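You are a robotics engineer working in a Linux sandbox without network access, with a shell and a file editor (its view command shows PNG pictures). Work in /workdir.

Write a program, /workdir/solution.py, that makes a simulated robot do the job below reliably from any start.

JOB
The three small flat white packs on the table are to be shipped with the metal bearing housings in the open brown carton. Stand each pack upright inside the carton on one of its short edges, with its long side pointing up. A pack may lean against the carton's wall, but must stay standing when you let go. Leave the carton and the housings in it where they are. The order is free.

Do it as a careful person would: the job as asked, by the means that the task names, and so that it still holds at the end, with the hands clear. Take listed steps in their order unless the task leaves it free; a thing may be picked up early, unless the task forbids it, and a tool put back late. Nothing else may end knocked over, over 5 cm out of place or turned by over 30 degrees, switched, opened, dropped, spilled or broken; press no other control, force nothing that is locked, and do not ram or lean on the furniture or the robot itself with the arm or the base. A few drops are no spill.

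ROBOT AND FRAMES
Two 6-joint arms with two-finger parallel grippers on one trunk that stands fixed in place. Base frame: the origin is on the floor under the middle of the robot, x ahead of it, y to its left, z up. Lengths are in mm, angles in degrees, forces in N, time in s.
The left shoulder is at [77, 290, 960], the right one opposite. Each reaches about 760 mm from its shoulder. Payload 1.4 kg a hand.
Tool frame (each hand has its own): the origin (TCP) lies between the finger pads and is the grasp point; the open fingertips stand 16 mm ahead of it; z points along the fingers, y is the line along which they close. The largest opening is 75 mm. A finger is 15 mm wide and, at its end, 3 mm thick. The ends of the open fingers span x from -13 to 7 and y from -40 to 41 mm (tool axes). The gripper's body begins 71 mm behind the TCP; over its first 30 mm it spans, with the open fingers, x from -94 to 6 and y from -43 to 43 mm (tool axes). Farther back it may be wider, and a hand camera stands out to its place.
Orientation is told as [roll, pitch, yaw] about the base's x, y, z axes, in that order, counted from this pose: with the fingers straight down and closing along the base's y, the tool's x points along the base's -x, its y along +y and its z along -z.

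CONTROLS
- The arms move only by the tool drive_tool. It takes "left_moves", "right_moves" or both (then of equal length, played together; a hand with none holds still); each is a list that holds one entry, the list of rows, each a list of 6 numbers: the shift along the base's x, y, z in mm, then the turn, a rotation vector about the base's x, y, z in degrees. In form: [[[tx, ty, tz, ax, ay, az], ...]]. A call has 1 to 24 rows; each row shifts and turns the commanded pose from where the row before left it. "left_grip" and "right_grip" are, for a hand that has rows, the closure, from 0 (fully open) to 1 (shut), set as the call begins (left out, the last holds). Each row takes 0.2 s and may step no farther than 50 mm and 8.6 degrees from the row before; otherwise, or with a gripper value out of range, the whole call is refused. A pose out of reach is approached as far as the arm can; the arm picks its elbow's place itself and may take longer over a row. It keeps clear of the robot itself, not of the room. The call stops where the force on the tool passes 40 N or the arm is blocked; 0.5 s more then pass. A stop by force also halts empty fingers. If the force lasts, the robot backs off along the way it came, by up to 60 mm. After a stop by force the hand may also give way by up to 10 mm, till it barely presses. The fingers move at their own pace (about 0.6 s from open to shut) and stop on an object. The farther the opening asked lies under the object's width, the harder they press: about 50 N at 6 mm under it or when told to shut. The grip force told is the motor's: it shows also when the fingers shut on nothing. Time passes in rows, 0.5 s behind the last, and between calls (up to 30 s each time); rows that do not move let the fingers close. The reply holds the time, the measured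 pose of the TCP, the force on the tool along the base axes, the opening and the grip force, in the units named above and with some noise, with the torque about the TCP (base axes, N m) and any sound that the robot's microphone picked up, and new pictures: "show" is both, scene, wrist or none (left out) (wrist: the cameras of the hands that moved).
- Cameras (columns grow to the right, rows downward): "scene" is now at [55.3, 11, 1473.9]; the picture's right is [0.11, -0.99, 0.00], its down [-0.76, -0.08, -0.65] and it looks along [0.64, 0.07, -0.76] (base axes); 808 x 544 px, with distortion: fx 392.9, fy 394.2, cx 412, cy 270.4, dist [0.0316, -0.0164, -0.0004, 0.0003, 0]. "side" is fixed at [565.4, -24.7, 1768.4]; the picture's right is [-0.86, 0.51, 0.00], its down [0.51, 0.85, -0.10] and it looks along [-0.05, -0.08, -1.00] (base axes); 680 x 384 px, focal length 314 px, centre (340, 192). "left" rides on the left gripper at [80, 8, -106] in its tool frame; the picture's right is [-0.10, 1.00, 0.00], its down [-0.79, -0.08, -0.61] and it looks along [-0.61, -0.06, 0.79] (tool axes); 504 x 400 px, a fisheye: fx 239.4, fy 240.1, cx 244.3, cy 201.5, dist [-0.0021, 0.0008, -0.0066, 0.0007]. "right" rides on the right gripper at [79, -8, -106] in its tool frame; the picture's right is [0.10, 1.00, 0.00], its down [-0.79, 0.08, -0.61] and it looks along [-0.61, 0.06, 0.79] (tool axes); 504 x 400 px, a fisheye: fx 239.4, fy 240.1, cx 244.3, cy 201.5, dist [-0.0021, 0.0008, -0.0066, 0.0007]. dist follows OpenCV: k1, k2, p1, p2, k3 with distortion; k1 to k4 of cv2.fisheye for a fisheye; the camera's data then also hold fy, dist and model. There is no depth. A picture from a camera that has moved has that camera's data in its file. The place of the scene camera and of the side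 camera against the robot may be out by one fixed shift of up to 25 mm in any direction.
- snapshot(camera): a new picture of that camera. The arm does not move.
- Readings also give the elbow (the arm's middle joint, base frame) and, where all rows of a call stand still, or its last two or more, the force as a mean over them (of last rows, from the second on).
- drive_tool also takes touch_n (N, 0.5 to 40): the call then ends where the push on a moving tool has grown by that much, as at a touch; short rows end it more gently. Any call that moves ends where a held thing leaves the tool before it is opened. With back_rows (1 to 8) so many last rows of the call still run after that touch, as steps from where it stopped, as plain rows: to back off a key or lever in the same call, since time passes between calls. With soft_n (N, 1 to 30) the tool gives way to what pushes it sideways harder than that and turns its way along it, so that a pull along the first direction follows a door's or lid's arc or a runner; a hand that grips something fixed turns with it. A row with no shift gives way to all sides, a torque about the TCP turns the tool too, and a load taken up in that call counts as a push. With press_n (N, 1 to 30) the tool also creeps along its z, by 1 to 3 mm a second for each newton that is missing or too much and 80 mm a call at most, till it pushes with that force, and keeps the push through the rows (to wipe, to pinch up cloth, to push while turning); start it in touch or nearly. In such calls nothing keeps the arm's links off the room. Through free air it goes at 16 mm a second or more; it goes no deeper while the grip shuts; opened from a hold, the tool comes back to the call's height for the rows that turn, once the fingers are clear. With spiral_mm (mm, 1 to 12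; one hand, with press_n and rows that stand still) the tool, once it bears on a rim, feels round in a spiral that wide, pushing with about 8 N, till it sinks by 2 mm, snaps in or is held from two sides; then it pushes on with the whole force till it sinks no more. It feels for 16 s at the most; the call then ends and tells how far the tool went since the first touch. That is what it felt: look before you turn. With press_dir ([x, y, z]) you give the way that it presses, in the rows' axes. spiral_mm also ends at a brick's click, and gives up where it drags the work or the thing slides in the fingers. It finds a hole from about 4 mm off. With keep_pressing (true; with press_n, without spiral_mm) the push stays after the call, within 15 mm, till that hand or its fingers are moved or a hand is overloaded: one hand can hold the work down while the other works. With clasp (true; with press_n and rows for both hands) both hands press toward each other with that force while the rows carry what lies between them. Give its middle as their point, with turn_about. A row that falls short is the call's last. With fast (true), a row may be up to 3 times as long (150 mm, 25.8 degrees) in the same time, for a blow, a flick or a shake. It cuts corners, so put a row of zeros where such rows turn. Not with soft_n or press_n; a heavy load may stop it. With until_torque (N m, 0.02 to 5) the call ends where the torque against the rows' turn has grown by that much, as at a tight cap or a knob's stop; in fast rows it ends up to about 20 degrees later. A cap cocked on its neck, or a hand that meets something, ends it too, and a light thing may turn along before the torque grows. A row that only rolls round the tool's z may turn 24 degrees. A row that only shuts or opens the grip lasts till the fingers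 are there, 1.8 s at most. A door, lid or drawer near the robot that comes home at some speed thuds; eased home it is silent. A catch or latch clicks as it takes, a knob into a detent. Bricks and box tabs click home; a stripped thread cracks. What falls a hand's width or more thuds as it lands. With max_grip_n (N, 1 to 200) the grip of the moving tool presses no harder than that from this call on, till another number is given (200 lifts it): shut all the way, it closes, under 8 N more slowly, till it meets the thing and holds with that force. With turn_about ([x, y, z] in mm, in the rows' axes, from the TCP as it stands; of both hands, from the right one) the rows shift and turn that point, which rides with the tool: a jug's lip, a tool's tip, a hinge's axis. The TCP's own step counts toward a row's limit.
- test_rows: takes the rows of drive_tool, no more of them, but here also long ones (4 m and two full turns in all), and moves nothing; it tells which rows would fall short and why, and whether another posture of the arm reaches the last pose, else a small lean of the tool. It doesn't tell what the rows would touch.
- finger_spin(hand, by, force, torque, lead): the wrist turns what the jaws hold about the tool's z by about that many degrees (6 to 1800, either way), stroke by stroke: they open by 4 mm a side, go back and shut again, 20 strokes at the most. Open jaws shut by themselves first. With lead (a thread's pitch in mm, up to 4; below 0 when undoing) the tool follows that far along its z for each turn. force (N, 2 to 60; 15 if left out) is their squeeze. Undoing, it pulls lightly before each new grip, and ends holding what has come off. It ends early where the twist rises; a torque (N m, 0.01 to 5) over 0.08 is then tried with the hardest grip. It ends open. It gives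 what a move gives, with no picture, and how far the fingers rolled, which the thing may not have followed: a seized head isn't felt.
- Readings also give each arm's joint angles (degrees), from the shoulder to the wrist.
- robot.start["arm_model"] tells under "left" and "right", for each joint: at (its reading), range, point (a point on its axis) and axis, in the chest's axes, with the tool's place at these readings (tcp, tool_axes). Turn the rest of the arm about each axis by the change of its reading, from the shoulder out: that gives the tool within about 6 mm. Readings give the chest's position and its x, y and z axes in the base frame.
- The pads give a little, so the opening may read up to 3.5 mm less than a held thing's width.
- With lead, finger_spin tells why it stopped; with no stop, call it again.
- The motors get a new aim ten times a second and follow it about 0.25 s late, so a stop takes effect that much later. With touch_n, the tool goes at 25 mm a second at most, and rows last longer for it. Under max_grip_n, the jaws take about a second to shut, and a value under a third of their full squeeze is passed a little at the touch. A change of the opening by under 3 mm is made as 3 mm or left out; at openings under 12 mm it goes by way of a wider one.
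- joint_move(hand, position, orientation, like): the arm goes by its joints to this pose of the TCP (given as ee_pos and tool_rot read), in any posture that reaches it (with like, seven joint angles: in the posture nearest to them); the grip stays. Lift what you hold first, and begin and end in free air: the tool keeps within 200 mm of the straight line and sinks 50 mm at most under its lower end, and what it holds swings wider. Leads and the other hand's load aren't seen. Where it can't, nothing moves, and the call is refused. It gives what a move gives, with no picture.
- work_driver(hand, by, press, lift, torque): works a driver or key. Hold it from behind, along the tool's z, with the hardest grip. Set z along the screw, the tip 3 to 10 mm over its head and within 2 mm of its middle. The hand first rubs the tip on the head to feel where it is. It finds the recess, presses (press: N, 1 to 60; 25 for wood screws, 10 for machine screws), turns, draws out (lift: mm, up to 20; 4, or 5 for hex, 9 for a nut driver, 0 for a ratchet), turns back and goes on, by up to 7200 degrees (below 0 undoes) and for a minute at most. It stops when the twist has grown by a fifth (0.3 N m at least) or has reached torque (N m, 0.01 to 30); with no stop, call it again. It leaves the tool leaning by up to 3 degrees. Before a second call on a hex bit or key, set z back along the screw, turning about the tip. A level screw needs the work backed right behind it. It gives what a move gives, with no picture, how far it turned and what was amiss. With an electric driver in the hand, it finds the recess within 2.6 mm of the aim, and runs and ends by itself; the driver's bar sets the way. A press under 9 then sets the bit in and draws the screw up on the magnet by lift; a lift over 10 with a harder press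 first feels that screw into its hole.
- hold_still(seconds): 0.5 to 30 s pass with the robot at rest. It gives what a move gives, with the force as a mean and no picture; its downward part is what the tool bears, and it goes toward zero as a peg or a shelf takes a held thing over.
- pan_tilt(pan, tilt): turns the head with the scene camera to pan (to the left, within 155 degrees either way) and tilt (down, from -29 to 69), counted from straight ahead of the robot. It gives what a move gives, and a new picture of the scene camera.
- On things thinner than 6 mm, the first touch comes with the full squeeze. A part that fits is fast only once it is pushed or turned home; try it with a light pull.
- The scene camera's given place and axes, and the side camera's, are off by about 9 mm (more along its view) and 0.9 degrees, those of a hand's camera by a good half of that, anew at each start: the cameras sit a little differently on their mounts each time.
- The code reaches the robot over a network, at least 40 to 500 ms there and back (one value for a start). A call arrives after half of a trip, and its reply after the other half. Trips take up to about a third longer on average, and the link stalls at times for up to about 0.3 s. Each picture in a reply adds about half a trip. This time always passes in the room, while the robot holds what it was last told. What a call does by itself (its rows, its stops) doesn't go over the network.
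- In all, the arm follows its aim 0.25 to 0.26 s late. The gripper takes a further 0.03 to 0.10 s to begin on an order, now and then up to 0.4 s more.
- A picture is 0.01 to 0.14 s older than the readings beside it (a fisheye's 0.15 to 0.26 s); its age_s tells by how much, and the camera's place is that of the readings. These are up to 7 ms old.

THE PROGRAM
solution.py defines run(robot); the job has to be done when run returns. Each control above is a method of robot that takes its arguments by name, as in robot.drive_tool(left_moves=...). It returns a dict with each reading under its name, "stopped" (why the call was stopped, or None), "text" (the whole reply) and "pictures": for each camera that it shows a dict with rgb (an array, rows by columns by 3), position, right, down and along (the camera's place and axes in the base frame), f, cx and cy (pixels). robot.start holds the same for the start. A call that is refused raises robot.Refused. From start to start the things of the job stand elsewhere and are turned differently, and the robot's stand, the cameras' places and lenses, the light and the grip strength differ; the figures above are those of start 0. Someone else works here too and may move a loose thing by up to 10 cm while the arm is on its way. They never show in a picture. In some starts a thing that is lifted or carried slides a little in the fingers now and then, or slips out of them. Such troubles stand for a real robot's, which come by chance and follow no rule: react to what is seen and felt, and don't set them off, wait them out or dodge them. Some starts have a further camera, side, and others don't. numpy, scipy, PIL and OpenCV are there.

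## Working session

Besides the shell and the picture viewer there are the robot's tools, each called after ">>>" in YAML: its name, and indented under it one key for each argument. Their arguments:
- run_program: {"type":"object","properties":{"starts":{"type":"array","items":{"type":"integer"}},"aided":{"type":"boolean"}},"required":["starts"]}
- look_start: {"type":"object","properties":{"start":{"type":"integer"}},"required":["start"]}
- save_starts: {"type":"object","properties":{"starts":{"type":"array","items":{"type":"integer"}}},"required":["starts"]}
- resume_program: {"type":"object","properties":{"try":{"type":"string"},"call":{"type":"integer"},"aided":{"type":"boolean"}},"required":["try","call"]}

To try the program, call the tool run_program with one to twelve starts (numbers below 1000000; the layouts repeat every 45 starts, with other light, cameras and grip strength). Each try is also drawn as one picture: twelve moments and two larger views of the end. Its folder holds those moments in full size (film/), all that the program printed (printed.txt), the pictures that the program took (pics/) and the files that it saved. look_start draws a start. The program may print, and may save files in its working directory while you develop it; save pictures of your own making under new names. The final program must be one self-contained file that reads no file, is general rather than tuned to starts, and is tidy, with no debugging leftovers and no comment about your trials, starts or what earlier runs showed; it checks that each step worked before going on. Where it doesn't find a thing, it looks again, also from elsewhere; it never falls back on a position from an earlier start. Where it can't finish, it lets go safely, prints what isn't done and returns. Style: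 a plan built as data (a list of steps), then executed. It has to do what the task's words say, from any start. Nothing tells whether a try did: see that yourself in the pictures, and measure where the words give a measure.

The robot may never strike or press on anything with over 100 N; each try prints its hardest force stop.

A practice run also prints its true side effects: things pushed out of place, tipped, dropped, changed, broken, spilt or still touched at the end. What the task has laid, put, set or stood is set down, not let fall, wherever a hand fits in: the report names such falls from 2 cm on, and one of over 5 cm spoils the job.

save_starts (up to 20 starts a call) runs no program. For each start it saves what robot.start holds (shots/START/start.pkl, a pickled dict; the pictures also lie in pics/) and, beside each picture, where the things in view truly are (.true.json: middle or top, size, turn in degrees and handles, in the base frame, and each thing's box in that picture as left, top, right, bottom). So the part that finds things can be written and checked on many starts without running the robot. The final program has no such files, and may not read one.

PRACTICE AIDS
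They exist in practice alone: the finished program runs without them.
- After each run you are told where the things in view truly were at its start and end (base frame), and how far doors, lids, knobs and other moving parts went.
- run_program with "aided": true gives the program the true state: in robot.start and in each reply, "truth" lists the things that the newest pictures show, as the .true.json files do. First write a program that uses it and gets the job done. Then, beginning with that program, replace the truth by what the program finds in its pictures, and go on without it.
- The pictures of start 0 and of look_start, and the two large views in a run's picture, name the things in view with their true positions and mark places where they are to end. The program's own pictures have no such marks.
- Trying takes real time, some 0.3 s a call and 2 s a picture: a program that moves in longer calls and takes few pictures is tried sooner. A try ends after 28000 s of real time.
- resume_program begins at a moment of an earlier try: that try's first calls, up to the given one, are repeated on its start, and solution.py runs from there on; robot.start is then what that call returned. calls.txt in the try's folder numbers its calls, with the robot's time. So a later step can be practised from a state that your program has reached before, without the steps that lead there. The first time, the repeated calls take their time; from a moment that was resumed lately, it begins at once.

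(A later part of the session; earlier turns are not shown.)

```bash
cd /workdir && cat lib/a_geom.py lib/b_cam.py lib/c_find.py lib/d_belief.py
```

```text
import collections
import contextlib
import copy
import functools
import itertools
import math
import types

import cv2
import numpy as np
from scipy.spatial.transform import Rotation

# ----------------------------------------------------------------------------- the things (mm)

TABLE = 750.0                            # height of the table top
TABLE_WIDTH = 700.0
PACK = np.array([70.0, 50.0, 16.0])      # a white card on top of a clear blister
CARTON = np.array([224.0, 144.0, 112.0])
RIM = TABLE + CARTON[2]
FLOOR = TABLE + 3.0                      # the carton's floor
WALL = 3.0
HOUSINGS, HOUSING = 6, np.array([50.0, 40.0, 20.0])
PRESS_BACK, PRESS_UP = 475.0, 130.0      # the press overhangs the table so far from its front edge, and so high
CABLE_OUT, CABLE_UP = 90.0, 230.0        # a cable stands out so far from the press, from this height on
BOSS = (13.0, 30.0)                      # radius of a housing's boss, and its height over the table
PLATE = 11.0                             # height of a housing's base plate over the table

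# ----------------------------------------------------------------------------- poses (4 x 4)

X, Y, Z = np.eye(3)


def unit(v):
    return v / np.maximum(np.linalg.norm(v, axis=-1, keepdims=True), 1e-9)


def shift(v):
    v = np.asarray(v, float)
    pose = np.tile(np.eye(4), v.shape[:-1] + (1, 1))
    pose[..., :3, 3] = v
    return pose


def turn(axis, degrees=1.0):
    v = np.radians(np.asarray(degrees, float))[..., None] * np.asarray(axis, float)
    angle = np.linalg.norm(v, axis=-1)[..., None, None]
    cross = np.zeros(v.shape[:-1] + (4, 4))
    cross[..., [2, 0, 1], [1, 2, 0]], cross[..., [1, 2, 0], [2, 0, 1]] = v, -v
    return np.eye(4) + np.sinc(angle / np.pi) * cross + np.sinc(angle / 2 / np.pi) ** 2 / 2 * cross @ cross


def vector(x, y, z):
    return np.stack(np.broadcast_arrays(x, y, z), -1)


def place(pose):
    return pose[..., :3, 3]


def distance(a, b):
    return np.linalg.norm(place(a) - place(b), axis=-1)


def heading(pose):
    return math.degrees(math.atan2(pose[1, 0], pose[0, 0]))


def carry(pose, points):
    return np.asarray(points, float) @ np.swapaxes(pose[..., :3, :3], -1, -2) + pose[..., None, :3, 3]


def put(tool, part, target):
    """The tool, shifted so that a part that it carries lies at the target."""
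    return shift(place(target) - place(tool @ part)) @ tool


def step_between(a, b):
    """Shift and rotation vector, in the base's axes, that lead from pose a to pose b."""
    return np.r_[place(b) - place(a), np.degrees(Rotation.from_matrix(b[:3, :3] @ a[:3, :3].T).as_rotvec())]


def stepped(pose, step):
    out = turn(step[3:]) @ pose
    out[:3, 3] = place(pose) + step[:3]
    return out


def with_slope(function, x, among=None):
    """A function's value at x and its derivatives there."""
    value = function(x)
    slope = np.zeros((len(value), len(x)))
    for i in range(len(x)) if among is None else among:
        slope[:, i] = (function(x + 0.02 * (np.arange(len(x)) == i)) - value) / 0.02
    return value, slope


def on_table(x, y, yaw, height=0.0):
    return shift(vector(x, y, TABLE + height)) @ turn(Z, yaw)


inv = np.linalg.inv
DOWN = turn(Y, 180)

# ----------------------------------------------------------------------------- the arms' reach

SIDE = {"left": 1.0, "right": -1.0}
OTHER = {"left": "right", "right": "left"}
UPPER_ARM, FOREARM, FOREARM_BEND = 264.0, math.hypot(245.0, 60.0), math.degrees(math.atan2(60.0, 245.0))
WRIST = np.array([-44.0, 0.0, -166.3])   # in the tool's frame
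LIMITS = np.array([[-148, -88, 29, -88, 2, -118], [173, 118, 175, 88, 178, 118]])


def shoulder(hand):
    return np.array([60.0, 300.0 * SIDE[hand], 960.0])


def joints(hand, pose):
    """The six joint angles for tool poses; for a pose that is too far, those of the stretched arm."""
    x, z = pose[..., :3, 0], pose[..., :3, 2]
    wrist = place(pose @ shift(WRIST)) - shoulder(hand)
    swing = np.arctan2(wrist[..., 1], wrist[..., 0])
    c, s = np.cos(swing), np.sin(swing)
    lean = np.arcsin(np.clip(z[..., 1] * c - z[..., 0] * s, -1, 1))
    pitch = np.arctan2(z[..., 0] * c + z[..., 1] * s, -z[..., 2])
    x_out, x_side = x[..., 0] * c + x[..., 1] * s, x[..., 1] * c - x[..., 0] * s
    roll = np.arctan2((x_out * np.sin(pitch) - x[..., 2] * np.cos(pitch)) * np.sin(lean) - x_side * np.cos(lean),
                      -x_out * np.cos(pitch) - x[..., 2] * np.sin(pitch))
    out = np.hypot(wrist[..., 0], wrist[..., 1]) - 20.0 - 74.0 * np.sin(pitch)
    up = wrist[..., 2] + 74.0 * np.cos(pitch)
    span = np.hypot(out, up)
    bend = np.arccos(np.clip((span ** 2 - UPPER_ARM ** 2 - FOREARM ** 2) / (2 * UPPER_ARM * FOREARM), -1, 1))
    q2 = np.degrees(np.arctan2(out, up) - np.arctan2(FOREARM * np.sin(bend), UPPER_ARM + FOREARM * np.cos(bend)))
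    q3 = np.degrees(bend) + FOREARM_BEND
    swing, lean, pitch, roll = np.degrees([swing, lean, pitch, roll])
    side = SIDE[hand]
    return np.stack([-side * swing, q2, q3, 180.0 - pitch - q2 - q3, 90 + side * lean, side * roll], -1)


def bearing(hand, pose):
    """The direction in which a place lies from the shoulder."""
    way = place(pose) - shoulder(hand)
    return np.degrees(np.arctan2(way[..., 1], way[..., 0]))


def leaning_axis(hand, pose):
    """The level axis about which a tool is turned so that it points farther out from the shoulder."""
    return unit(np.cross(place(pose) - shoulder(hand), Z))


def tool_pose(hand, q):
    """The tool's pose for joint angles."""
    q1, q2, q3, q4, q5, q6 = np.moveaxis(np.asarray(q, float), -1, 0)
    side = SIDE[hand]
    return (shift(shoulder(hand)) @ turn(Z, -side * q1) @ shift(20 * X) @ turn(Y, q2) @ shift(UPPER_ARM * Z)
            @ turn(Y, q3) @ shift([-60, 0, 245]) @ turn(Y, q4) @ shift(74 * Z) @ turn(X, side * (90 - q5))
            @ turn(Z, -side * q6) @ shift(-WRIST))


# ----------------------------------------------------------------------------- pictures

EDGE_NOISE = 1.5                         # pixels; neighbouring dots of an edge err together


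class View:
    """A picture with its lens and the pose that its camera reports."""

    def __init__(self, picture):
        self.rgb = picture["rgb"].astype(np.float32)
        u, _, vt = np.linalg.svd(np.column_stack([picture["right"], picture["down"], picture["along"]]))
        self.pose = shift(picture["position"])
        self.pose[:3, :3] = u @ vt
        self.focal = np.array([picture["f"], picture.get("fy", picture["f"])], float)
        self.centre = np.array([picture["cx"], picture["cy"]], float)
        self.dist = np.array(picture.get("dist", np.zeros(5)), float)
        self.fisheye = picture.get("model") == "fisheye"
        self.clear = np.ones(self.rgb.shape[:2], np.uint8)
        if self.fisheye:
            rows, columns = np.indices(self.clear.shape)
            self.clear[np.hypot(columns - self.centre[0], rows - self.centre[1]) > 1.03 * self.focal[0]] = 0
        self.clear[:2], self.clear[-2:], self.clear[:, :2], self.clear[:, -2:] = 0, 0, 0, 0
        soft = cv2.GaussianBlur(self.rgb, (0, 0), 0.7)
        self.white = soft.min(2)
        brown = 25 * (np.log(soft[..., 0] + 8) - 1.3 * np.log(soft[..., 2] + 8))
        self.brown = np.minimum(brown, np.percentile(brown[self.clear > 0], 25) + (18 if self.fisheye else 40),
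                                dtype=np.float32)
        self.yellow = np.log(soft[..., :2] + 8).mean(2) - np.log(soft[..., 2] + 8)
        self.card_layers = (self.white ** 3 / 255 ** 2, self.white)
        self.carton_layers = (self.brown, 0.25 * soft[..., 0] - soft[..., 2])

    def pixels(self, points):
        """Where points given in the camera's own frame show in the picture."""
        k, flat, depth = self.dist, points[..., :2], points[..., 2:]
        if self.fisheye:
            r = np.linalg.norm(flat, axis=-1, keepdims=True) + 1e-9
            t = np.arctan2(r, depth)
            return flat / r * t * np.polyval([k[3], k[2], k[1], k[0], 1], t * t) * self.focal + self.centre
        x, y = np.moveaxis(np.clip(flat / np.maximum(depth, 1.0), -2, 2), -1, 0)
        r2 = x * x + y * y
        gain = np.polyval([k[4], k[1], k[0], 1], r2)
        return np.stack([x * gain + 2 * k[2] * x * y + k[3] * (r2 + 2 * x * x),
                         y * gain + 2 * k[3] * x * y + k[2] * (r2 + 2 * y * y)], -1) * self.focal + self.centre

    def project(self, points):
        return self.pixels((np.asarray(points, float) - place(self.pose)) @ self.pose[:3, :3])

    def rays(self, pixels):
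        """Unit directions, in the base's axes, in which pixels look."""
        want = (np.asarray(pixels, float) - self.centre) / self.focal
        m = want.copy()
        for _ in range(6):
            r = np.linalg.norm(m, axis=-1, keepdims=True) + 1e-9
            v = np.concatenate([m * np.sin(r) / r, np.cos(r)] if self.fisheye else [m, np.ones_like(r)], -1)
            m += want - (self.pixels(100 * v) - self.centre) / self.focal
        return unit(v) @ self.pose[:3, :3].T

    def on_level(self, pixels, height):
        v = self.rays(pixels)
        return place(self.pose) + v * ((height - self.pose[2, 3]) / np.minimum(v[..., 2:], -1e-3))

    def hide(self, points, margin=4):
        """Takes what a convex body covers out of the usable part of the picture."""
        ahead = points[unit(points - place(self.pose)) @ self.pose[:3, 2] > 0.3]
        if len(ahead):
            hull = cv2.convexHull(np.round(self.project(ahead)).astype(np.int32))
            cv2.fillConvexPoly(self.clear, hull, 0)
            cv2.polylines(self.clear, [hull], True, 0, 2 * margin + 1)


def sample(image, pixels, how=cv2.INTER_LINEAR):
    flat = np.asarray(pixels, np.float32).reshape(-1, 2)
    padded = np.resize(flat, (len(flat) // 1000 + 1, 1000, 2))
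    values = cv2.remap(image, padded[..., 0], padded[..., 1], how, borderMode=cv2.BORDER_CONSTANT)
    return values.ravel()[:len(flat)].reshape(np.shape(pixels)[:-1])


def dotted(lines, spacing, inset=2.0):
    """Points along lines, each with the line's direction and the way out of the body that it bounds."""
    dots = []
    for a, b, outward in lines:
        length = np.linalg.norm(b - a)
        dots += [(a + (b - a) * s / length, (b - a) / length, outward)
                 for s in np.linspace(inset, length - inset, max(2, int(length / spacing)))]
    return np.moveaxis(np.array(dots), 1, 0)


def card_edges(spacing, flipped):
    half, top = PACK / 2, PACK[2] / 2 * (-Z if flipped else Z)
    return dotted([(top + s * half * a - half * b, top + s * half * a + half * b, s * a)
                   for a, b in ((X, Y), (Y, X)) for s in (1, -1)], spacing)


def box_outline(half, eye, spacing):
    """The edges that bound a box about the origin as it is seen from the eye."""
    lines = []
    for (a, b, c), s, t in itertools.product(((X, Y, Z), (Y, Z, X), (Z, X, Y)), (1, -1), (1, -1)):
        sees_a, sees_b = s * eye @ a > half @ a, t * eye @ b > half @ b
        if sees_a != sees_b:
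            middle = half * (s * a + t * b)
            lines.append((middle - half * c, middle + half * c, t * b if sees_a else s * a))
    return dotted(lines, spacing)


def edge_pixels(view, poses, edges):
    """For poses in the camera's frame: where a body's edge dots show, and the ways along and out of the edges."""
    points, along, outward = edges
    at = view.pixels(carry(poses, points))
    tangent = unit(view.pixels(carry(poses, points + along)) - at)
    normal = tangent[..., ::-1] * [1, -1]
    return at, tangent, normal * np.sign(((view.pixels(carry(poses, points + outward)) - at) * normal).sum(-1))[..., None]


def edge_contrast(view, poses, edges, width=1.5):
    """How clearly, from -1 to 1, a light body at each of the poses stands out along its edges."""
    at, _, normal = edge_pixels(view, inv(view.pose) @ poses, edges)
    light = np.log(view.white + 10)
    fall = sample(light, at - width * normal) - sample(light, at + width * normal)
    return (np.tanh(4 * fall) * sample(view.clear, at, cv2.INTER_NEAREST)).mean(-1)


Fit = collections.namedtuple("Fit", "pose miss share")


def fit_edges(view, layers, edges, guess, doubt, reaches):
    """Moves a body's pose, in the camera's frame, till its edges lie where the picture falls off outward.

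    The first of `layers` picks the edge and the second places it. `doubt` is the covariance of the
    step from `guess` to the true pose. The result holds the pose, a function that weighs any pose
    against the edges found, and the share of the outline that fits."""
    points = edges[0]
    dots, firmness, step = np.arange(len(points)), inv(doubt), np.zeros(6)
    for far in reaches:
        at, tangent, normal = edge_pixels(view, stepped(guess, step), edges)
        offsets = np.arange(-far - 1, far + 1.01, 0.5)
        line = at[:, None] + offsets[:, None] * normal[:, None]
        profiles = [sum(sample(layer, line + k * tangent[:, None]) for k in (-1, 0, 1)) / 3 for layer in layers]
        merit, fall = [profile[:, :-2] - profile[:, 2:] for profile in profiles]
        usable = sample(view.clear, line, cv2.INTER_NEAREST) > 0
        i = (merit * usable[:, :-2] * usable[:, 2:])[:, 1:-1].argmax(1) + 1
        for way in (1, 1, 1, -1, -1):
            i = np.clip(i + way * (fall[dots, i + way] > fall[dots, i]), 1, fall.shape[1] - 2)
        before, peak, after = fall[dots, i - 1], fall[dots, i], fall[dots, i + 1]
        found = offsets[i + 1] + np.clip((before - after) / np.minimum(before - 2 * peak + after, -1e-3), -2, 2) / 4
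        visible = usable[:, len(offsets) // 2]
        good = visible & usable[dots, i] & usable[dots, i + 2] & (peak > 2.0)

        def miss(pose):
            return ((view.pixels(carry(pose, points)) - at) * normal).sum(1) - found

        for _ in range(4):
            r, slope = with_slope(lambda s: miss(stepped(guess, s)), step)
            weight = good / (1 + (r / max(0.6, far / 5)) ** 2) / EDGE_NOISE ** 2
            step = step - np.linalg.solve(slope.T * weight @ slope + firmness, slope.T * weight @ r + firmness @ step)
    pose = stepped(guess, step)
    fits = good & (abs(miss(pose)) < 1.3)
    return Fit(pose, lambda pose: miss(pose) * fits / EDGE_NOISE, fits.sum() / max(visible.sum(), 0.3 * len(dots)))


# ----------------------------------------------------------------------------- finding the things


def finger_points(opening, side):
    """Corners of one finger in the tool's frame."""
    corners = [(7, 0, 16), (7, 3, 16), (-8, 0, 16), (-8, 3, 16), (7, 0, -64), (7, 25, -47), (7, 25, -64),
               (-62, 0, -36), (-93, 0, -47), (-93, 25, -47), (-93, 25, -64), (-93, 0, -64)]
    return (np.array(corners, float) + opening / 2 * Y) * [1, side, 1]


def filled(points, steps=5):
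    """The points with further ones between them, so that a lens bends their hull."""
    share = np.linspace(0, 1, steps)[:, None, None, None]
    return (points[:, None] * share + points[None] * (1 - share)).reshape(-1, 3)


def box_corners(half):
    return np.array(list(itertools.product((-1, 1), repeat=3))) * half


def hide_gripper(view, tool, opening):
    for side in (1, -1):
        view.hide(carry(tool, filled(finger_points(opening, side))))
    view.hide(carry(tool, filled(box_corners([50, 55, 35]) + [-44, 0, -81])))


def carton_middle(carton):
    return carton @ shift(CARTON[2] / 2 * Z)


def carton_outline(view, carton, spacing):
    return box_outline(CARTON / 2, place(inv(carton_middle(carton)) @ view.pose), spacing)


def search_carton(view, near, radius, yaws, step=7.0):
    """The pose within `radius` of `near` at which the carton's outline fits the picture best."""
    grid = np.arange(-radius, radius + 1, step)
    moves = np.array([(x, y, 0) for x in grid for y in grid if math.hypot(x, y) <= radius])
    best = (-np.inf, None)
    for yaw in yaws:
        guess = on_table(*near[:2], yaw)
        points, _, outward = carton_outline(view, guess, 14.0)
        at = carry(carton_middle(guess), points)[None] + moves[:, None]
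        across = step * outward @ guess[:3, :3].T
        inside, outside = view.project(at - across), view.project(at + across)
        usable = sample(view.clear, inside, cv2.INTER_NEAREST) * sample(view.clear, outside, cv2.INTER_NEAREST)
        contrast = np.clip(sample(view.brown, inside) - sample(view.brown, outside), -20, 20)
        score = (contrast * usable).sum(1) / np.maximum(usable.sum(1), 0.6 * len(points))
        if score.max() > best[0]:
            best = (score.max(), shift(moves[score.argmax()]) @ guess)
    return best


def find_fingertip(view, behind, tool, opening, side):
    """A fingertip's place in the tool's frame and the pixel at which it shows, or None.

    `behind` is the same view with the fingers out of the way."""
    wedge = (np.array([(7, 0, 16), (7, 2.5, 16), (-8, 0, 16), (-30, 0, -6), (7, 10, -12)]) + opening / 2 * Y)
    wedge[:, 1] *= side
    at = view.project(carry(tool, wedge))
    size, search = 23, 24
    column, row = np.round(at[0]).astype(int) - [size // 2, size // 3]
    shape = np.zeros((8 * size, 8 * size), np.float32)
    cv2.fillConvexPoly(shape, cv2.convexHull(np.round((at - [column, row] + 0.5) * 8).astype(np.int32)), 1.0)
    shape = cv2.GaussianBlur(cv2.resize(shape, (size, size), interpolation=cv2.INTER_AREA), (0, 0), 1.0)
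    window = np.s_[row - search:row + search + size, column - search:column + search + size]
    cover = np.clip(3.0 * (behind.white[window] - view.white[window]) / (behind.white[window] + 15), 0, 1)
    match = cv2.resize(cv2.matchTemplate(cover, shape, cv2.TM_CCOEFF_NORMED), None, fx=5, fy=5,
                       interpolation=cv2.INTER_CUBIC)
    _, quality, _, best = cv2.minMaxLoc(match)
    return (wedge[0], at[0] + (np.array(best) - 2) / 5 - search) if quality > 0.75 else None


def is_flipped(view, pack):
    """Whether a pack lies on its card: the brass parts in its blister then show within the card's outline."""
    pixels = view.project(carry(pack, vector(*np.mgrid[-28:29:2, -18:19:2].reshape(2, -1), PACK[2] / 2)))
    yellow = sample(view.yellow, pixels)
    return np.mean((yellow > np.percentile(yellow, 30) + 0.16) * sample(view.clear, pixels, cv2.INTER_NEAREST)) > 0.035


def find_cards(view):
    """The packs that lie flat in a picture, the likeliest first: the pose of each, and whether it is flipped."""
    found = []
    for level in range(235, 55, -12):
        bright = ((view.white > level) & (view.clear > 0)).astype(np.uint8)
        for contour in cv2.findContours(bright, cv2.RETR_LIST, cv2.CHAIN_APPROX_NONE)[0]:
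            if not 80 < cv2.contourArea(contour) < 40000 or view.rays(contour[::8, 0])[:, 2].max() > -0.15:
                continue
            rim = view.on_level(contour[:, 0], TABLE + PACK[2])[:, :2].astype(np.float32)
            middle, sides, yaw = cv2.minAreaRect(rim)
            error = max(*abs(np.sort(sides) / PACK[1::-1] - 1), 1 - cv2.contourArea(rim) / max(np.prod(sides), 1))
            if error < 0.24:
                found.append((error, on_table(*middle, yaw + 90 * (sides[0] < sides[1]), PACK[2] / 2)))
    cards = []
    for _, card in sorted(found, key=lambda f: f[0]):
        flipped = is_flipped(view, card)
        if flipped:
            card = put(card, shift(-PACK / 2 * Z), shift(view.on_level(view.project(place(card) + PACK / 2 * Z), TABLE)))
        if all(distance(card, other) > 35 for other, _ in cards):
            cards.append((card, flipped))
    return cards


def blobs(mask, least):
    """The outlines of a mask's patches, the largest first."""
    mask = cv2.morphologyEx(mask.astype(np.uint8), cv2.MORPH_CLOSE, np.ones((5, 5), np.uint8))
    contours = cv2.findContours(mask, cv2.RETR_EXTERNAL, cv2.CHAIN_APPROX_NONE)[0]
    return [c[:, 0] for c in sorted(contours, key=cv2.contourArea, reverse=True) if cv2.contourArea(c) > least]


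def within_reach(point):
    return point[0] > 120 and math.hypot(*point[:2]) < 950


def find_carton(view):
    """The carton's pose, from the brown patch that its outline fits best, or None."""
    red, green, blue = np.moveaxis(cv2.GaussianBlur(view.rgb, (0, 0), 1.2), -1, 0)
    brown = (red > 1.15 * green + 2) & (green > 1.2 * blue + 1) & (red < 3 * green)
    middles = [view.on_level(cv2.minAreaRect(blob)[0], TABLE + CARTON[2] / 2) for blob in blobs(brown, 200)]
    found = [search_carton(view, middle, 84, np.arange(0, 180, 6)) for middle in middles[:4] if within_reach(middle)]
    score, carton = max(found, key=lambda f: f[0], default=(0, None))
    return carton if score > 5 else None


def find_rolls(view):
    """Places and radii of the yellow rolls of tape."""
    red, green, blue = np.moveaxis(view.rgb, -1, 0)
    yellow = (np.minimum(red, green) - blue > 35) & (green > 2 * blue) & (red < 1.5 * green) & (view.clear > 0)
    circles = [cv2.minAreaRect(view.on_level(blob, TABLE + 30)[:, :2].astype(np.float32)) for blob in blobs(yellow, 150)]
    return [(middle, np.clip(min(sides) / 2, 48, 70)) for middle, sides, _ in circles
            if within_reach(middle) and max(sides) > 70]


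def find_housings(view, carton):
    """Middles of the housings about their common one, which is the carton's; none unless all of them show."""
    half = (CARTON[:2] / 2 - WALL).astype(int)
    points = vector(*np.mgrid[-half[0]:half[0] + 1, -half[1]:half[1] + 1], PLATE)
    light = np.log(sample(cv2.GaussianBlur(view.rgb.mean(2), (0, 0), 0.7), view.project(carry(carton, points))) + 5)
    shown = shows(view, view.pose, carton, carry(carton, points.reshape(-1, 3))).reshape(light.shape)
    x, y = abs(np.mgrid[-30:31, -25:26]) - HOUSING[:2, None, None] / 2
    inner, outer = [((low < np.maximum(x, y)) & (np.maximum(x, y) <= high)) * 1.0 for low, high in ((-5, -1), (0, 4))]

    def ring_sum(image, ring):
        return cv2.filter2D(image * 1.0, -1, ring, borderType=cv2.BORDER_CONSTANT) / ring.sum()

    seen = [ring_sum(shown, ring) for ring in (inner, outer)]
    score = ring_sum(light * shown, inner) / (seen[0] + 1e-6) - ring_sum(light * shown, outer) / (seen[1] + 1e-6)
    score *= np.minimum(*seen) > 0.7
    peaks = (score > 0.3) & (score >= cv2.dilate(score, np.ones((71, 61), np.uint8)))
    middles = points[peaks][:, :2]
    return middles - middles.mean(0) if len(middles) == HOUSINGS else []


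def shows(view, cameras, carton, points):
    """Which points show from each camera pose: clear of the gripper, and not behind the carton's walls."""
    pixels = view.pixels(carry(inv(cameras), points))
    points, eye = carry(inv(carton), points), place(inv(carton) @ cameras)[..., None, :]
    at_rim = points + (eye - points) * (CARTON[2] - points[:, 2:]) / (eye[..., 2:] - points[:, 2:])
    inside = [(abs(p[..., :2]) < CARTON[:2] / 2 - WALL + 0.5).all(-1) for p in (points, at_rim)]
    return (sample(view.clear, pixels, cv2.INTER_NEAREST) > 0) & (inside[0] == inside[1])


class Table:
    """The table top, found by the three straight edges that run round the things on it."""

    def __init__(self, view, things):
        _, self.front, self.width = max((self.edges(view, things, yaw) for yaw in range(-60, 61)), key=lambda fit: fit[0])

    @staticmethod
    def edges(view, things, yaw):
        """For a table at this heading: how well its edges show, the middle of its front edge, and its width."""
        frame, xs, ys = on_table(0, 0, yaw), np.arange(205, 860, 3), np.arange(-750, 751, 3)
        pixels = view.project(carry(frame, vector(xs[:, None], ys, 0)))
        low, high = np.percentile(carry(inv(frame), things), (0, 100), axis=0)
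        top = np.log(np.stack([sample(layer, pixels) for layer in np.moveaxis(view.rgb, -1, 0)], -1) + 10)
        clear = cv2.erode(sample(view.clear, pixels, cv2.INTER_NEAREST), np.ones((7, 7), np.uint8))
        change = np.gradient(cv2.blur(top, (2, 15)), axis=1)
        sides = np.tanh(15 * (abs(change[..., 1]) + 3 * abs(change[..., 1] - change[..., 2]))) * clear
        sides = 3 / 430 * sides[(xs > low[0] - 30) & (xs < low[0] + 400)].sum(0)
        right, left = ys[:, None], ys
        pairs = (sides[:, None] + sides) * (abs(left - right - TABLE_WIDTH) < 35) * (right < low[1] + 35) * (left > high[1] - 35)
        right, left = ys[list(np.unravel_index(pairs.argmax(), pairs.shape))]
        rise = np.tanh(12 * np.gradient(cv2.blur(top[..., 1], (15, 2)), axis=0)) * clear
        between = (ys >= right) & (ys <= left)
        rise = np.maximum(rise @ between, 0) / np.maximum(clear @ (1.0 * between), 100) * (xs < low[0] + 50)
        front = xs[rise >= 0.6 * rise.max()][-1]
        return pairs.max() + rise.max(), frame @ shift([front, (left + right) / 2, 0]), left - right

    def margin(self, poses):
        """How far places lie within the table's edge."""
        ahead, aside, _ = np.moveaxis(place(inv(self.front) @ poses), -1, 0)
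        return np.minimum(ahead, self.width / 2 - abs(aside) - 5)

# ----------------------------------------------------------------------------- what is known, and how well

WOBBLE = np.array([1.5, 1.5, 1.5, 0.3, 0.3, 0.3])
MID_POSTURE = np.array([25.0, 35.0, 70.0, 40.0, 90.0, 0.0])


class Belief:
    """A Kalman filter over the errors of both arms and their cameras and the places of things on the table."""

    def __init__(self):
        self.mean, self.cover, self.slots = np.zeros(0), np.zeros((0, 0)), {}

    def start(self, name, value, spread):
        if name not in self.slots:
            self.slots[name] = len(self.mean) + np.arange(len(spread))
            self.mean, self.cover = np.pad(self.mean, (0, len(spread))), np.pad(self.cover, (0, len(spread)))
        self.fade(name, 0.0, spread)
        self.mean[self.slots[name]] = value

    def fade(self, name, keep, spread):
        i = self.slots[name]
        self.mean[i] *= keep
        self.cover[i] *= keep
        self.cover[:, i] *= keep
        self.cover[i, i] += (1 - keep ** 2) * np.square(spread)

    def loosen(self, name, spread):
        self.cover[self.slots[name], self.slots[name]] += np.square(spread)

    def of(self, name, state=None):
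        return (self.mean if state is None else state)[self.slots[name]]

    def among(self, names):
        return np.concatenate([self.slots[name] for name in names])

    def doubt(self, pose_of, names):
        """A pose that follows from the state, with its covariance."""
        pose = pose_of(self.mean)
        slope = with_slope(lambda state: step_between(pose, pose_of(state)), self.mean, self.among(names))[1]
        return pose, slope @ self.cover @ slope.T

    def observe(self, miss, names, limit=np.inf):
        """Takes in residuals of unit noise, unless they would strain the state by more than `limit`."""
        state, firmness = self.mean, inv(self.cover)
        for _ in range(3):
            r, slope = with_slope(miss, state, self.among(names))
            cover = inv(firmness + slope.T @ slope)
            state = state - cover @ (slope.T @ r + firmness @ (state - self.mean))
        if (state - self.mean) @ firmness @ (state - self.mean) > limit:
            return False
        self.mean, self.cover = state, (cover + cover.T) / 2
        return True
```

```bash
cd /workdir && cat lib/e_arm.py lib/f_see.py lib/g_room.py
```

```text
# ----------------------------------------------------------------------------- the arms and the head

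STICTION = np.array([0.24, 0.5, 0.36, 0.34, 0.36, 0.3])   # degrees by which a joint stays behind its command
LEAST_ELBOW = 31.0                       # the elbow's reading is kept above this, well short of the stretched arm


class Trouble(Exception):
    """A step did not go as it should."""


def row_share(step):
    """How many full rows a step takes."""
    return max(np.linalg.norm(step[:3]) / 48, np.linalg.norm(step[3:]) / 8.3)


class Arm:
    """Moves one hand. Poses are true ones, save for `read` and `aim`, which are in the motors' terms."""

    def __init__(self, robot, hand, belief):
        self.robot, self.hand, self.belief = robot, hand, belief
        self.take(robot.start)
        self.aim = self.read
        self.held = None                 # the held pack's pose in the tool's frame
        self.flipped = False             # whether the pack in work lay card down
        self.loose = False               # whether the held pack has to be laid down and gripped anew
        self.lost = None                 # where a pack was last known to be, if it is unclear how it lies
        self.squeeze = 200.0             # the hardest that the fingers may press
        self.way_out = []                # poses that lead back into free air
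        self.setbacks = []               # tool poses at which a step has failed
        self.oriented = self.knows_tips = False
        self.view = View(robot.start["pictures"][hand])
        self.lens = inv(self.read) @ self.view.pose
        self.errors = [(hand, name) for name in ("offsets", "gains", "wobble", "mount")]
        for name, spread in zip(self.errors, ([2.5] * 6, [0.015] * 6, WOBBLE, [4, 4, 8, 0.5, 0.5, 0.5])):
            belief.start(name, 0.0, spread)

    def take(self, reply):
        self.read = shift(reply[self.hand + "_ee_pos"])
        self.read[:3, :3] = Rotation.from_euler("xyz", reply[self.hand + "_tool_rot"], degrees=True).as_matrix()
        self.read = self.read @ DOWN
        self.opening = reply[self.hand + "_gripper_width"]
        self.force = np.array(reply[self.hand + "_contact_force"])
        self.reply = reply

    def fail(self, how, pose=None):
        """Notes the pose as one to keep away from, and ends the step."""
        self.setbacks.append(self.tool() if pose is None else pose)
        raise Trouble(f"the {self.hand} hand {how}")

    def angles(self, pose):
        return joints(self.hand, pose)

    def joint_errors(self, q, state=None):
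        offsets, gains = (self.belief.of(name, state) for name in self.errors[:2])
        return offsets + gains * (q - MID_POSTURE)

    def reach(self, poses):
        """By how many degrees the joints stay within their limits."""
        q = self.angles(poses)
        q = q - self.joint_errors(q) * (q[..., 2:3] > FOREARM_BEND + 1)
        return np.minimum(q - LIMITS[0], LIMITS[1] - q).min(-1)

    def tool(self, state=None):
        """Where the tool truly is."""
        q = self.angles(self.read)
        told, true = tool_pose(self.hand, [q, q + self.joint_errors(q, state)])
        return stepped(true @ inv(told) @ self.read, self.belief.of(self.errors[2], state))

    def mount(self, state=None):
        """The camera's pose in the tool's frame."""
        return self.lens @ stepped(np.eye(4), self.belief.of(self.errors[3], state))

    def camera(self, state=None):
        return self.tool(state) @ self.mount(state)

    def angles_for(self, pose):
        """The joints' readings at which the tool is truly at a pose.

        To reach one that is a little too far, the tool leans outward about its tip or the foot of its pack."""
        pose = stepped(pose, -self.belief.of(self.errors[2]))
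        tip = np.eye(4) if self.held is None else self.held @ HEEL
        q = self.angles(put(turn(leaning_axis(self.hand, pose), np.arange(0, 10, 0.1)) @ pose, tip, pose @ tip))
        q = q - self.joint_errors(q - self.joint_errors(q))
        q = q[np.minimum(q[:, 2], LEAST_ELBOW).argmax()]
        return q + max(LEAST_ELBOW - q[2], 0) * np.array([0, -0.49, 1, -0.51, 0, 0])

    def rows_to(self, aim, pace):
        """Rows from the commanded pose to another. A nearly stretched arm strays unless its elbow turns slowly."""
        step, shares = step_between(self.aim, aim), np.linspace(0, 1, 41)
        elbow = self.angles(np.array([stepped(self.aim, share * step) for share in shares]))[:, 2]
        haste = abs(np.diff(elbow)) / (1.5 + np.maximum(elbow[1:] - LEAST_ELBOW, 0) / 4)
        spent = np.r_[0, np.cumsum(np.maximum(haste, row_share(step) / pace / 40) + 1e-9)]
        ends = np.interp(np.linspace(0, spent[-1], math.ceil(spent[-1]) + 1), spent, shares)
        return np.outer(np.diff(ends), step).tolist()

    def drive(self, aims, pace=1.0, rest=1, grip=None):
        """Leads the commanded pose through `aims`."""
        rows = []
        for aim in aims:
            rows += self.rows_to(aim, pace)
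            self.aim = aim
        rows += [[0.0] * 6] * rest
        options = {"max_grip_n": self.squeeze} | ({} if grip is None else {self.hand + "_grip": grip})
        for i in range(0, len(rows), 24):
            before = self.read
            try:
                reply = self.robot.drive_tool(**{self.hand + "_moves": [rows[i:i + 24]]}, **options)
            except self.robot.Refused as refusal:
                self.anchor()
                self.fail(f"was refused a move: {refusal}")
            self.take(reply)
            self.belief.fade(self.errors[2], math.exp(-row_share(step_between(before, self.read)) / 5), WOBBLE)
            cut_short = reply["stopped"] or "out of reach" in reply["text"]
            slipped = self.held is not None and ("left the tool" in reply["text"] or not self.grips(self.held))
            if cut_short or slipped:
                self.anchor()
            if slipped:
                self.held, self.lost = None, place(self.tool() @ self.held)
                raise Trouble("the pack slipped out of the fingers")
            if reply["stopped"]:
                self.fail(f"was stopped: {reply['stopped']}")
            if cut_short:
                return

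    def grips(self, held):
        """Whether the fingers stand as wide as a pack that has this pose in the tool's frame."""
        return abs(self.opening - abs(held[1, :3]) @ PACK) < 5

    def anchor(self):
        """Sets the commanded pose to the present one."""
        self.aim = self.read
        position, orientation, like = (self.reply[self.hand + key] for key in ("_ee_pos", "_tool_rot", "_joint angles"))
        with contextlib.suppress(self.robot.Refused):
            self.take(self.robot.joint_move(hand=self.hand, position=position, orientation=orientation, like=like))

    def glide(self, *poses, pace=0.5):
        """Goes straight through the poses, with each joint's command leading it by what it sticks."""
        q = self.angles(self.read)
        lead, aims = self.angles(self.aim) - q, []
        for goal in map(self.angles_for, poses):
            way = np.sign(goal - q) * (abs(goal - q) > 0.04)
            lead = np.where(way == 0, lead, way * np.clip(way * lead, STICTION, 3 * STICTION))
            aims.append(tool_pose(self.hand, goal + lead))
            q = goal
        self.drive(aims, pace)

    def swing(self, *poses):
        """Goes through the poses with all joints turning evenly in between."""
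        aims, last, pace = [], self.aim, 1.0 if self.held is None else 0.7
        for goal in map(self.angles_for, poses):
            start = self.angles(last)
            way = tool_pose(self.hand, np.linspace(start, goal + STICTION * np.sign(goal - start), 120))
            for pose, following in zip(way[:-1], way[1:]):
                if row_share(step_between(last, following)) > 0.98 * pace:
                    aims.append(pose)
                    last = pose
            last = way[-1]
            aims += [last, last]
        self.drive(aims, rest=0)

    def settle(self, pose, within=1.3, tries=3):
        """Corrects the tool's pose, and tells how far off it stays."""
        for _ in range(tries):
            step = step_between(self.tool(), pose)
            if max(np.linalg.norm(step[:3]), np.linalg.norm(step[3:])) < within:
                break
            self.glide(stepped(self.tool(), 0.85 * step))
        return distance(self.tool(), pose)

    def open_to(self, opening):
        self.held, self.squeeze = None, 200.0
        if abs(opening - self.opening) > 2:
            self.drive([], rest=4, grip=1 - opening / 75)

    def look(self):
        self.view = View(self.robot.snapshot(camera=self.hand)["pictures"][self.hand])
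        self.view.pose = self.camera()
        hide_gripper(self.view, self.tool(), self.opening)
        return self.view


class Head:
    """The scene camera, with the error of its given pose."""

    def __init__(self, robot, belief):
        self.robot, self.belief, self.errors, self.held = robot, belief, ["head"], None
        belief.start("head", 0.0, [15.0] * 3 + [0.8] * 3)
        self.told = View(robot.start["pictures"]["scene"]).pose

    def camera(self, state=None):
        return stepped(self.told, self.belief.of("head", state))

    def look(self, pan=None, tilt=None):
        reply = self.robot.snapshot(camera="scene") if pan is None else self.robot.pan_tilt(pan=pan, tilt=tilt)
        view = View(reply["pictures"]["scene"])
        self.told = view.pose
        view.pose = self.camera()
        return view

# ----------------------------------------------------------------------------- measuring with a hand's camera


def carton_pose(belief, state=None):
    return on_table(*belief.of("carton", state))


def pack_pose(belief, state=None):
    return on_table(*belief.of("pack", state), PACK[2] / 2)


def measure(arm, view, name, body_of, layers, edges, starts, least):
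    """Fits a body's edges from each start, and takes the best fit into the belief if it is good enough."""
    def seen(state):
        return inv(arm.camera(state)) @ body_of(state)

    names = arm.errors + [name]
    doubt = arm.belief.doubt(seen, names)[1] + np.diag(np.square([0.5] * 3 + [0.1] * 3))
    fit = max((fit_edges(view, layers, edges, inv(view.pose) @ start, doubt, reaches) for start, reaches in starts),
              key=lambda fit: fit.share)
    taken = fit.share >= least and arm.belief.observe(lambda state: fit.miss(seen(state)), names, 100)
    view.pose = arm.camera()
    return fit.share if taken else 0.0


def search(score_of, *grids):
    """The best values on a grid, refined about the best few of its points, and their score."""
    def mesh(ranges):
        return np.array(np.meshgrid(*ranges)).reshape(len(grids), -1)

    values, steps = mesh(grids), mesh([(grid[1] - grid[0]) * np.arange(-1, 2) for grid in grids])
    for share in (0.5, 0.3, 0.2):
        values = (values[:, np.argsort(-score_of(*values))[:6], None] + share * steps[:, None]).reshape(len(grids), -1)
    scores = score_of(*values)
    return values[:, scores.argmax()], scores.max()


def see_carton(arm, view, radius=0.0):
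    """Measures the carton's outline, after a search of the given radius for it."""
    if arm.held is not None:
        view.hide(carry(arm.tool() @ arm.held, box_corners(PACK / 2)))
    carton = carton_pose(arm.belief)
    starts = [(carton_middle(carton), (6, 4, 3))]
    if radius:
        yaws = heading(carton) + np.linspace(-1, 1, 9) * radius / 4
        carton = search_carton(view, place(carton), radius, yaws)[1]
        starts = [(carton_middle(carton), reaches) for reaches in ((14, 10, 6, 4, 3), (7, 7, 5, 4, 3))]
    return measure(arm, view, "carton", lambda state: carton_middle(carton_pose(arm.belief, state)),
                   view.carton_layers, carton_outline(view, carton, 5.0), starts, 0.7 if radius else 0.6)


def see_fingertips(arm):
    """Learns where the camera sits against the fingertips, from a picture with them shut and one with them open."""
    arm.open_to(15)
    behind = arm.look()
    arm.open_to(75)
    view = arm.look()
    found = [find_fingertip(view, behind, arm.tool(), arm.opening, side) for side in (1, -1)]
    if any(tip is None for tip in found):
        return False
    tips, pixels = map(np.array, zip(*found))
    return arm.belief.observe(lambda state: (view.pixels(carry(inv(arm.mount(state)), tips)) - pixels).ravel() / 0.8,
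                              arm.errors[3:], 25)


def search_card(view, near, radius, flipped):
    """The pose within `radius` of `near` at which a pack's card fits the picture best, or else `near`."""
    def poses(x, y, yaw):
        return near @ shift(vector(x, y, 0)) @ turn(Z, yaw)

    def score_of(*values):
        inner = carry(poses(*values), CORE * 1.15 + PACK / 2 * (-Z if flipped else Z))
        return (edge_contrast(view, poses(*values), card_edges(8.0, flipped), 4.0)
                + sample(view.white, view.project(inner)).mean(-1) / 255)

    grid = np.arange(-1, 1.01, 1 / 12) * min(radius, 48)
    card = poses(*search(score_of, grid, grid, range(-12, 13, 4))[0])
    return card if edge_contrast(view, card, card_edges(8.0, flipped), 4.0) > 0.45 else near


def see_pack(arm, view, radius):
    """Measures the pack that is being worked on; it may have moved by up to `radius`, and be partly hidden."""
    def fit(least):
        return measure(arm, view, "pack", lambda state: pack_pose(belief, state), view.card_layers,
                       card_edges(3.0, arm.flipped), [(pack_pose(belief), (7, 5, 3, 3))], least)

    belief = arm.belief
    pack = pack_pose(belief)
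    belief.loosen("pack", [0.7, 0.7, 0.7])
    followed = radius < PACK[1] / 2
    if followed and fit(0.8):
        return True
    cards = [found for found in find_cards(view) if distance(found[0], pack) < radius]
    if cards:
        card, flipped = min(cards, key=lambda found: distance(found[0], pack))
    else:
        card = search_card(view, pack, radius, followed and arm.flipped)
        flipped = not followed and is_flipped(view, card)
        card = search_card(view, pack, radius, True) if flipped else card
    arm.flipped = arm.flipped if followed else flipped
    yaw = heading(pack) + (heading(card) - heading(pack) + 90) % 180 - 90
    if distance(card, pack) > 5 or abs(yaw - heading(pack)) > 6:
        belief.start("pack", [*place(card)[:2], yaw], [20, 20, 10])
    return fit(0.45 if followed else 0.55) > 0


PAD = shift(10 * Z)                      # where the pads pinch the pack, in the tool's frame
PINCH = np.array([-23.0, 0.0, 3.0])      # and in the pack's own frame, in which x runs on to its foot
HEEL, TOE = shift([35, 0, -8]), shift([35, 0, 8])


def held_at(swing, slide=(0, 0, 0)):
    """A held pack's pose in the tool's frame, with its foot swung that far off the tool's z, away from the camera."""
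    return PAD @ turn(Y, -90 - swing) @ shift(slide - PINCH)


def swing_of(held):
    return math.degrees(math.atan2(-held[0, 0], held[2, 0]))


def swung(held, degrees):
    """A held pack's pose in the tool's frame after it has turned between the pads, toward the camera."""
    return PAD @ turn(Y, degrees) @ inv(PAD) @ held


def brass_match(view, packs):
    """How well, from -1 to 1, the picture's yellow matches the two brass parts in a pack's blister."""
    x, y = np.mgrid[-31:32:2, -12:13:4].reshape(2, -1)
    want = np.clip(1.15 - np.hypot((abs(x) - 13.5) / 10, y / 7.8), 0, 0.3)
    seen = sample(view.yellow, view.project(carry(packs, vector(x, y, -2))))
    seen = np.tanh((seen - np.percentile(seen, 25, axis=-1, keepdims=True)) / 0.35)
    return unit(seen - seen.mean(-1, keepdims=True)) @ unit(want - want.mean())


def blister_match(view, packs):
    """How clearly, from 0 to 1, the long edges of a pack's blister show, be they lighter or darker on either side."""
    rim = np.array([(34, 24, 0), (-34, 24, 0), (-34, -24, 0), (34, -24, 0)])
    lines = np.concatenate([np.linspace(rim, np.roll(rim, 1, 0), 12, axis=1)[:, 1:-1] + z * Z for z in (-8, 7)])
    at = view.project(carry(packs, lines.reshape(-1, 3))).reshape(-1, 16, 5, 2)
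    across = unit(at[:, :, -1:] - at[:, :, :1])[..., ::-1] * [1.7, -1.7]
    light = np.log(cv2.GaussianBlur(view.rgb[..., 2], (0, 0), 1.0) + 12)
    fall = np.tanh(8 * (sample(light, at - across) - sample(light, at + across)))
    return abs((fall * sample(view.clear, at, cv2.INTER_NEAREST)).mean(-1)) @ np.tile((3, 3, 2, 2), 4) / 40


def see_held(arm, view):
    """The pose in the tool's frame of a pack that hangs in the camera's sight, or None."""
    def score_of(swing, along, aside, across):
        packs = arm.tool() @ held_at(swing, vector(along, aside, across))
        surprise = ((swing - swing_of(arm.held)) / 150) ** 2 + ((along - 2) / 30) ** 2 + ((across + 1) / 16) ** 2
        card = edge_contrast(view, packs, card_edges(5.0, arm.flipped))
        return (card + 0.8 if arm.flipped else card / 4 + brass_match(view, packs) + blister_match(view, packs)) - surprise

    (swing, *slide), score = search(score_of, range(-64, 25, 3), range(-9, 21, 2), (-3, 0, 3), (-3, -1, 1))
    return held_at(swing, slide) if score > 1.2 else None


UPRIGHT = 13.0                           # the farthest that an upright pack's top is off the wall


def wall_frame(carton, wall, along):
    """A place at the inner foot of one of the four walls; x points into the carton."""
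    depth = np.where(wall % 2, CARTON[1], CARTON[0]) / 2 - WALL
    return carton @ turn(Z, 90 * wall) @ shift(vector(-depth, along, FLOOR - TABLE))


def standing_pose(carton, slot, out=4.0):
    """A pack on its short edge, with its top that far off a wall. Its foot is in the narrow gap along the wall."""
    foot = np.minimum(out, 4.0)
    lean = np.degrees(np.arcsin((out - foot) / PACK[0]))
    return wall_frame(carton, slot.wall, slot.along) @ shift(vector(foot + PACK[2], 0, 0)) @ turn(Y, 90 + lean) @ inv(TOE)


def wall_match(sightings, slot, half):
    """Where a box of these half sizes (height, width, thickness) best stands by a slot in all the views, and its score."""
    def pose_in(carton, out):
        return standing_pose(carton, slot, out) @ shift((PACK[0] / 2 - half[0]) * X)

    def score_of(aside, out, twist):
        return np.mean([edge_contrast(view, pose_in(carton, out) @ turn(X, twist) @ shift(vector(0, aside, 0)), top)
                        for (view, carton), top in zip(sightings, tops)], axis=0)

    outlines = [box_outline(half, place(inv(pose_in(carton, 12)) @ view.pose), 3.0) for view, carton in sightings]
    tops = [edges[:, edges[0, :, 0] < 25 - half[0]] for edges in outlines]
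    (aside, out, _), score = search(score_of, range(-26, 27, 2), range(-6, 45, 2), (-6, 0, 6))
    return types.SimpleNamespace(wall=slot.wall, along=slot.along + aside, out=out), score


def see_standing(sightings, slot):
    """If a pack stands upright at a slot, rather than on a long edge: the wall, how far along it, its top how far off it."""
    seen, score = wall_match(sightings, slot, PACK / 2)
    fallen = wall_match(sightings, seen, PACK[[1, 0, 2]] / 2)[1]
    return (seen.wall, seen.along, seen.out) if score > max(0.8, fallen + 0.04) and seen.out <= UPRIGHT else None


def as_standing(carton, pack, most=12):
    """If a pack stands along a wall and leans off it by no more than `most` degrees:
    that wall, how far along it, and its top how far off it."""
    poses = inv(wall_frame(carton, np.arange(4), 0)) @ pack
    wall = (poses[:, 0, 3] - 30 * abs(poses[:, 0, 2])).argmin()
    middle, up = place(poses[wall]), poses[wall, :3, 0] * np.sign(poses[wall, 2, 0])
    lean, tip = np.degrees(np.arcsin(up[:2]))
    if -20 < lean < most and abs(tip) < 12 and middle[0] < 32 and middle[2] < PACK[0] / 2 + HOUSING[2] + 4:
        return wall, middle[1], middle[0] + up[0] * PACK[0] / 2 - PACK[2] / 2
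    return None


# ----------------------------------------------------------------------------- room for the hand

Block = collections.namedtuple("Block", "pose half rounding shell", defaults=(0.0, 0.0))


@functools.lru_cache
def hand_spheres(opening):
    """Centres and radii of spheres that cover the edges of the fingers, the gripper, its camera and the wrist."""
    corners = finger_points(opening, 1)
    edges = {(0, 4): 17, (1, 5): 14, (2, 7): 6, (3, 9): 9, (7, 8): 3, (9, 10): 2, (5, 9): 7, (6, 10): 7, (1, 3): 2}
    finger = np.concatenate([np.linspace(corners[a], corners[b], count) for (a, b), count in edges.items()])
    parts = [(finger, 0), (finger * [1, -1, 1], 0), (np.linspace((-94, -43, -64), (-94, 43, -64), 5), 0),
             (np.array(list(itertools.product((-94, -44, 6), (-43, 0, 43), (-76, -101)))), 0),
             (np.linspace((-44, 0, -100), (-44, 0, -170), 4), 35), (np.linspace((0, 0, -116), (70, 0, -116), 5), 12),
             (np.array([(84, -6, -115), (84, 6, -115)]), 16), (np.array([(-44, 0, -205), (-44, 0, -240)]), 42)]
    return np.concatenate([p for p, _ in parts]), np.concatenate([np.full(len(p), float(r)) for p, r in parts])


def gap(poses, points, block):
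    """Distance from a block of points that ride on the poses. A block may be rounded, or a shell with no top."""
    x, y, z = np.moveaxis(abs(carry(inv(block.pose) @ poses, points)) - block.half, -1, 0)
    flat = np.hypot(np.maximum(x, 0), np.maximum(y, 0)) + np.minimum(np.maximum(x, y), 0) - block.rounding
    if block.shell:
        flat = abs(flat + block.shell / 2) - block.shell / 2
    return np.hypot(np.maximum(flat, 0), np.maximum(z, 0)) + np.minimum(np.maximum(flat, z), 0)


def room(tools, opening, blocks):
    """The least distance to the blocks from the hand and from the motor ahead of the wrist, for each tool pose."""
    centres, radii = hand_spheres(round(opening))
    motors = shift(carry(tools, [WRIST])[..., 0, :] + 60 * np.cross(tools[..., :3, 2], Y))
    return np.min([np.minimum((gap(tools, centres, block) - radii).min(-1), gap(motors, [0 * X], block)[..., 0] - 40)
                   for block in blocks], axis=0)


PACK_POINTS = np.array(list(itertools.product(np.linspace(-1, 1, 7), (-1, 0, 1), (-1, 1)))) * PACK / 2


def pack_room(packs, blocks):
    return np.min([gap(packs, PACK_POINTS, block).min(-1) for block in blocks], axis=0)


def pack_block(pack):
    return Block(pack, PACK / 2)


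def carton_block(carton, shell=0.0):
    return Block(carton_middle(carton), CARTON / 2, 0.0, shell)


def housing_blocks(carton, housings):
    bosses = [Block(carton @ shift([x, y, 0]), BOSS[1] * Z, BOSS[0]) for x, y in housings]
    return bosses + [Block(carton, CARTON / 2 * (X + Y) + PLATE * Z)]


def press_blocks(face):
    """The press's body, its cable, and the space under it in which its legs stand."""
    half = np.array([400, 1000, 400])
    return [Block(face @ shift([back + 400, 0, up + 400]), half)
            for back, up in ((0, PRESS_UP), (-CABLE_OUT, CABLE_UP), (35, 0))]


TABLE_BLOCK = Block(shift([0, 0, TABLE / 2]), np.array([2000, 2000, TABLE / 2]))
TRUNK = [Block(shift(800 * Z), np.array([170, 560, 72])), Block(shift(1100 * Z), 400 * Z, 60),
         *(Block(shift(shoulder(hand)), 80 * Z, 75) for hand in SIDE)]


class Choices(types.SimpleNamespace):
    """Candidates for a move: one array for each of its measures."""

    def __getitem__(self, which):
        return Choices(**{name: values[which] for name, values in vars(self).items()})

    def __len__(self):
        return len(next(iter(vars(self).values())))

    def times(self, **ranges):
        """Each candidate with every combination of further measures."""
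        which, *grids = np.meshgrid(np.arange(len(self)), *ranges.values(), indexing="ij")
        return Choices(**{**vars(self[which.ravel()]), **{name: grid.ravel() for name, grid in zip(ranges, grids)}})

    def cheapest_of(self, group, count=1):
        """The cheapest few in each group."""
        order = np.lexsort((self.cost, group))
        return self[order[np.arange(len(order)) - np.searchsorted(group[order], group[order]) < count]]

    def in_order(self):
        return [types.SimpleNamespace(**vars(self[i])) for i in np.argsort(self.cost)]

    def cheapest(self):
        return self[[self.cost.argmin()]].in_order()[0] if len(self) else None


def choices(**ranges):
    return Choices(cost=np.zeros(1)).times(**ranges)
```

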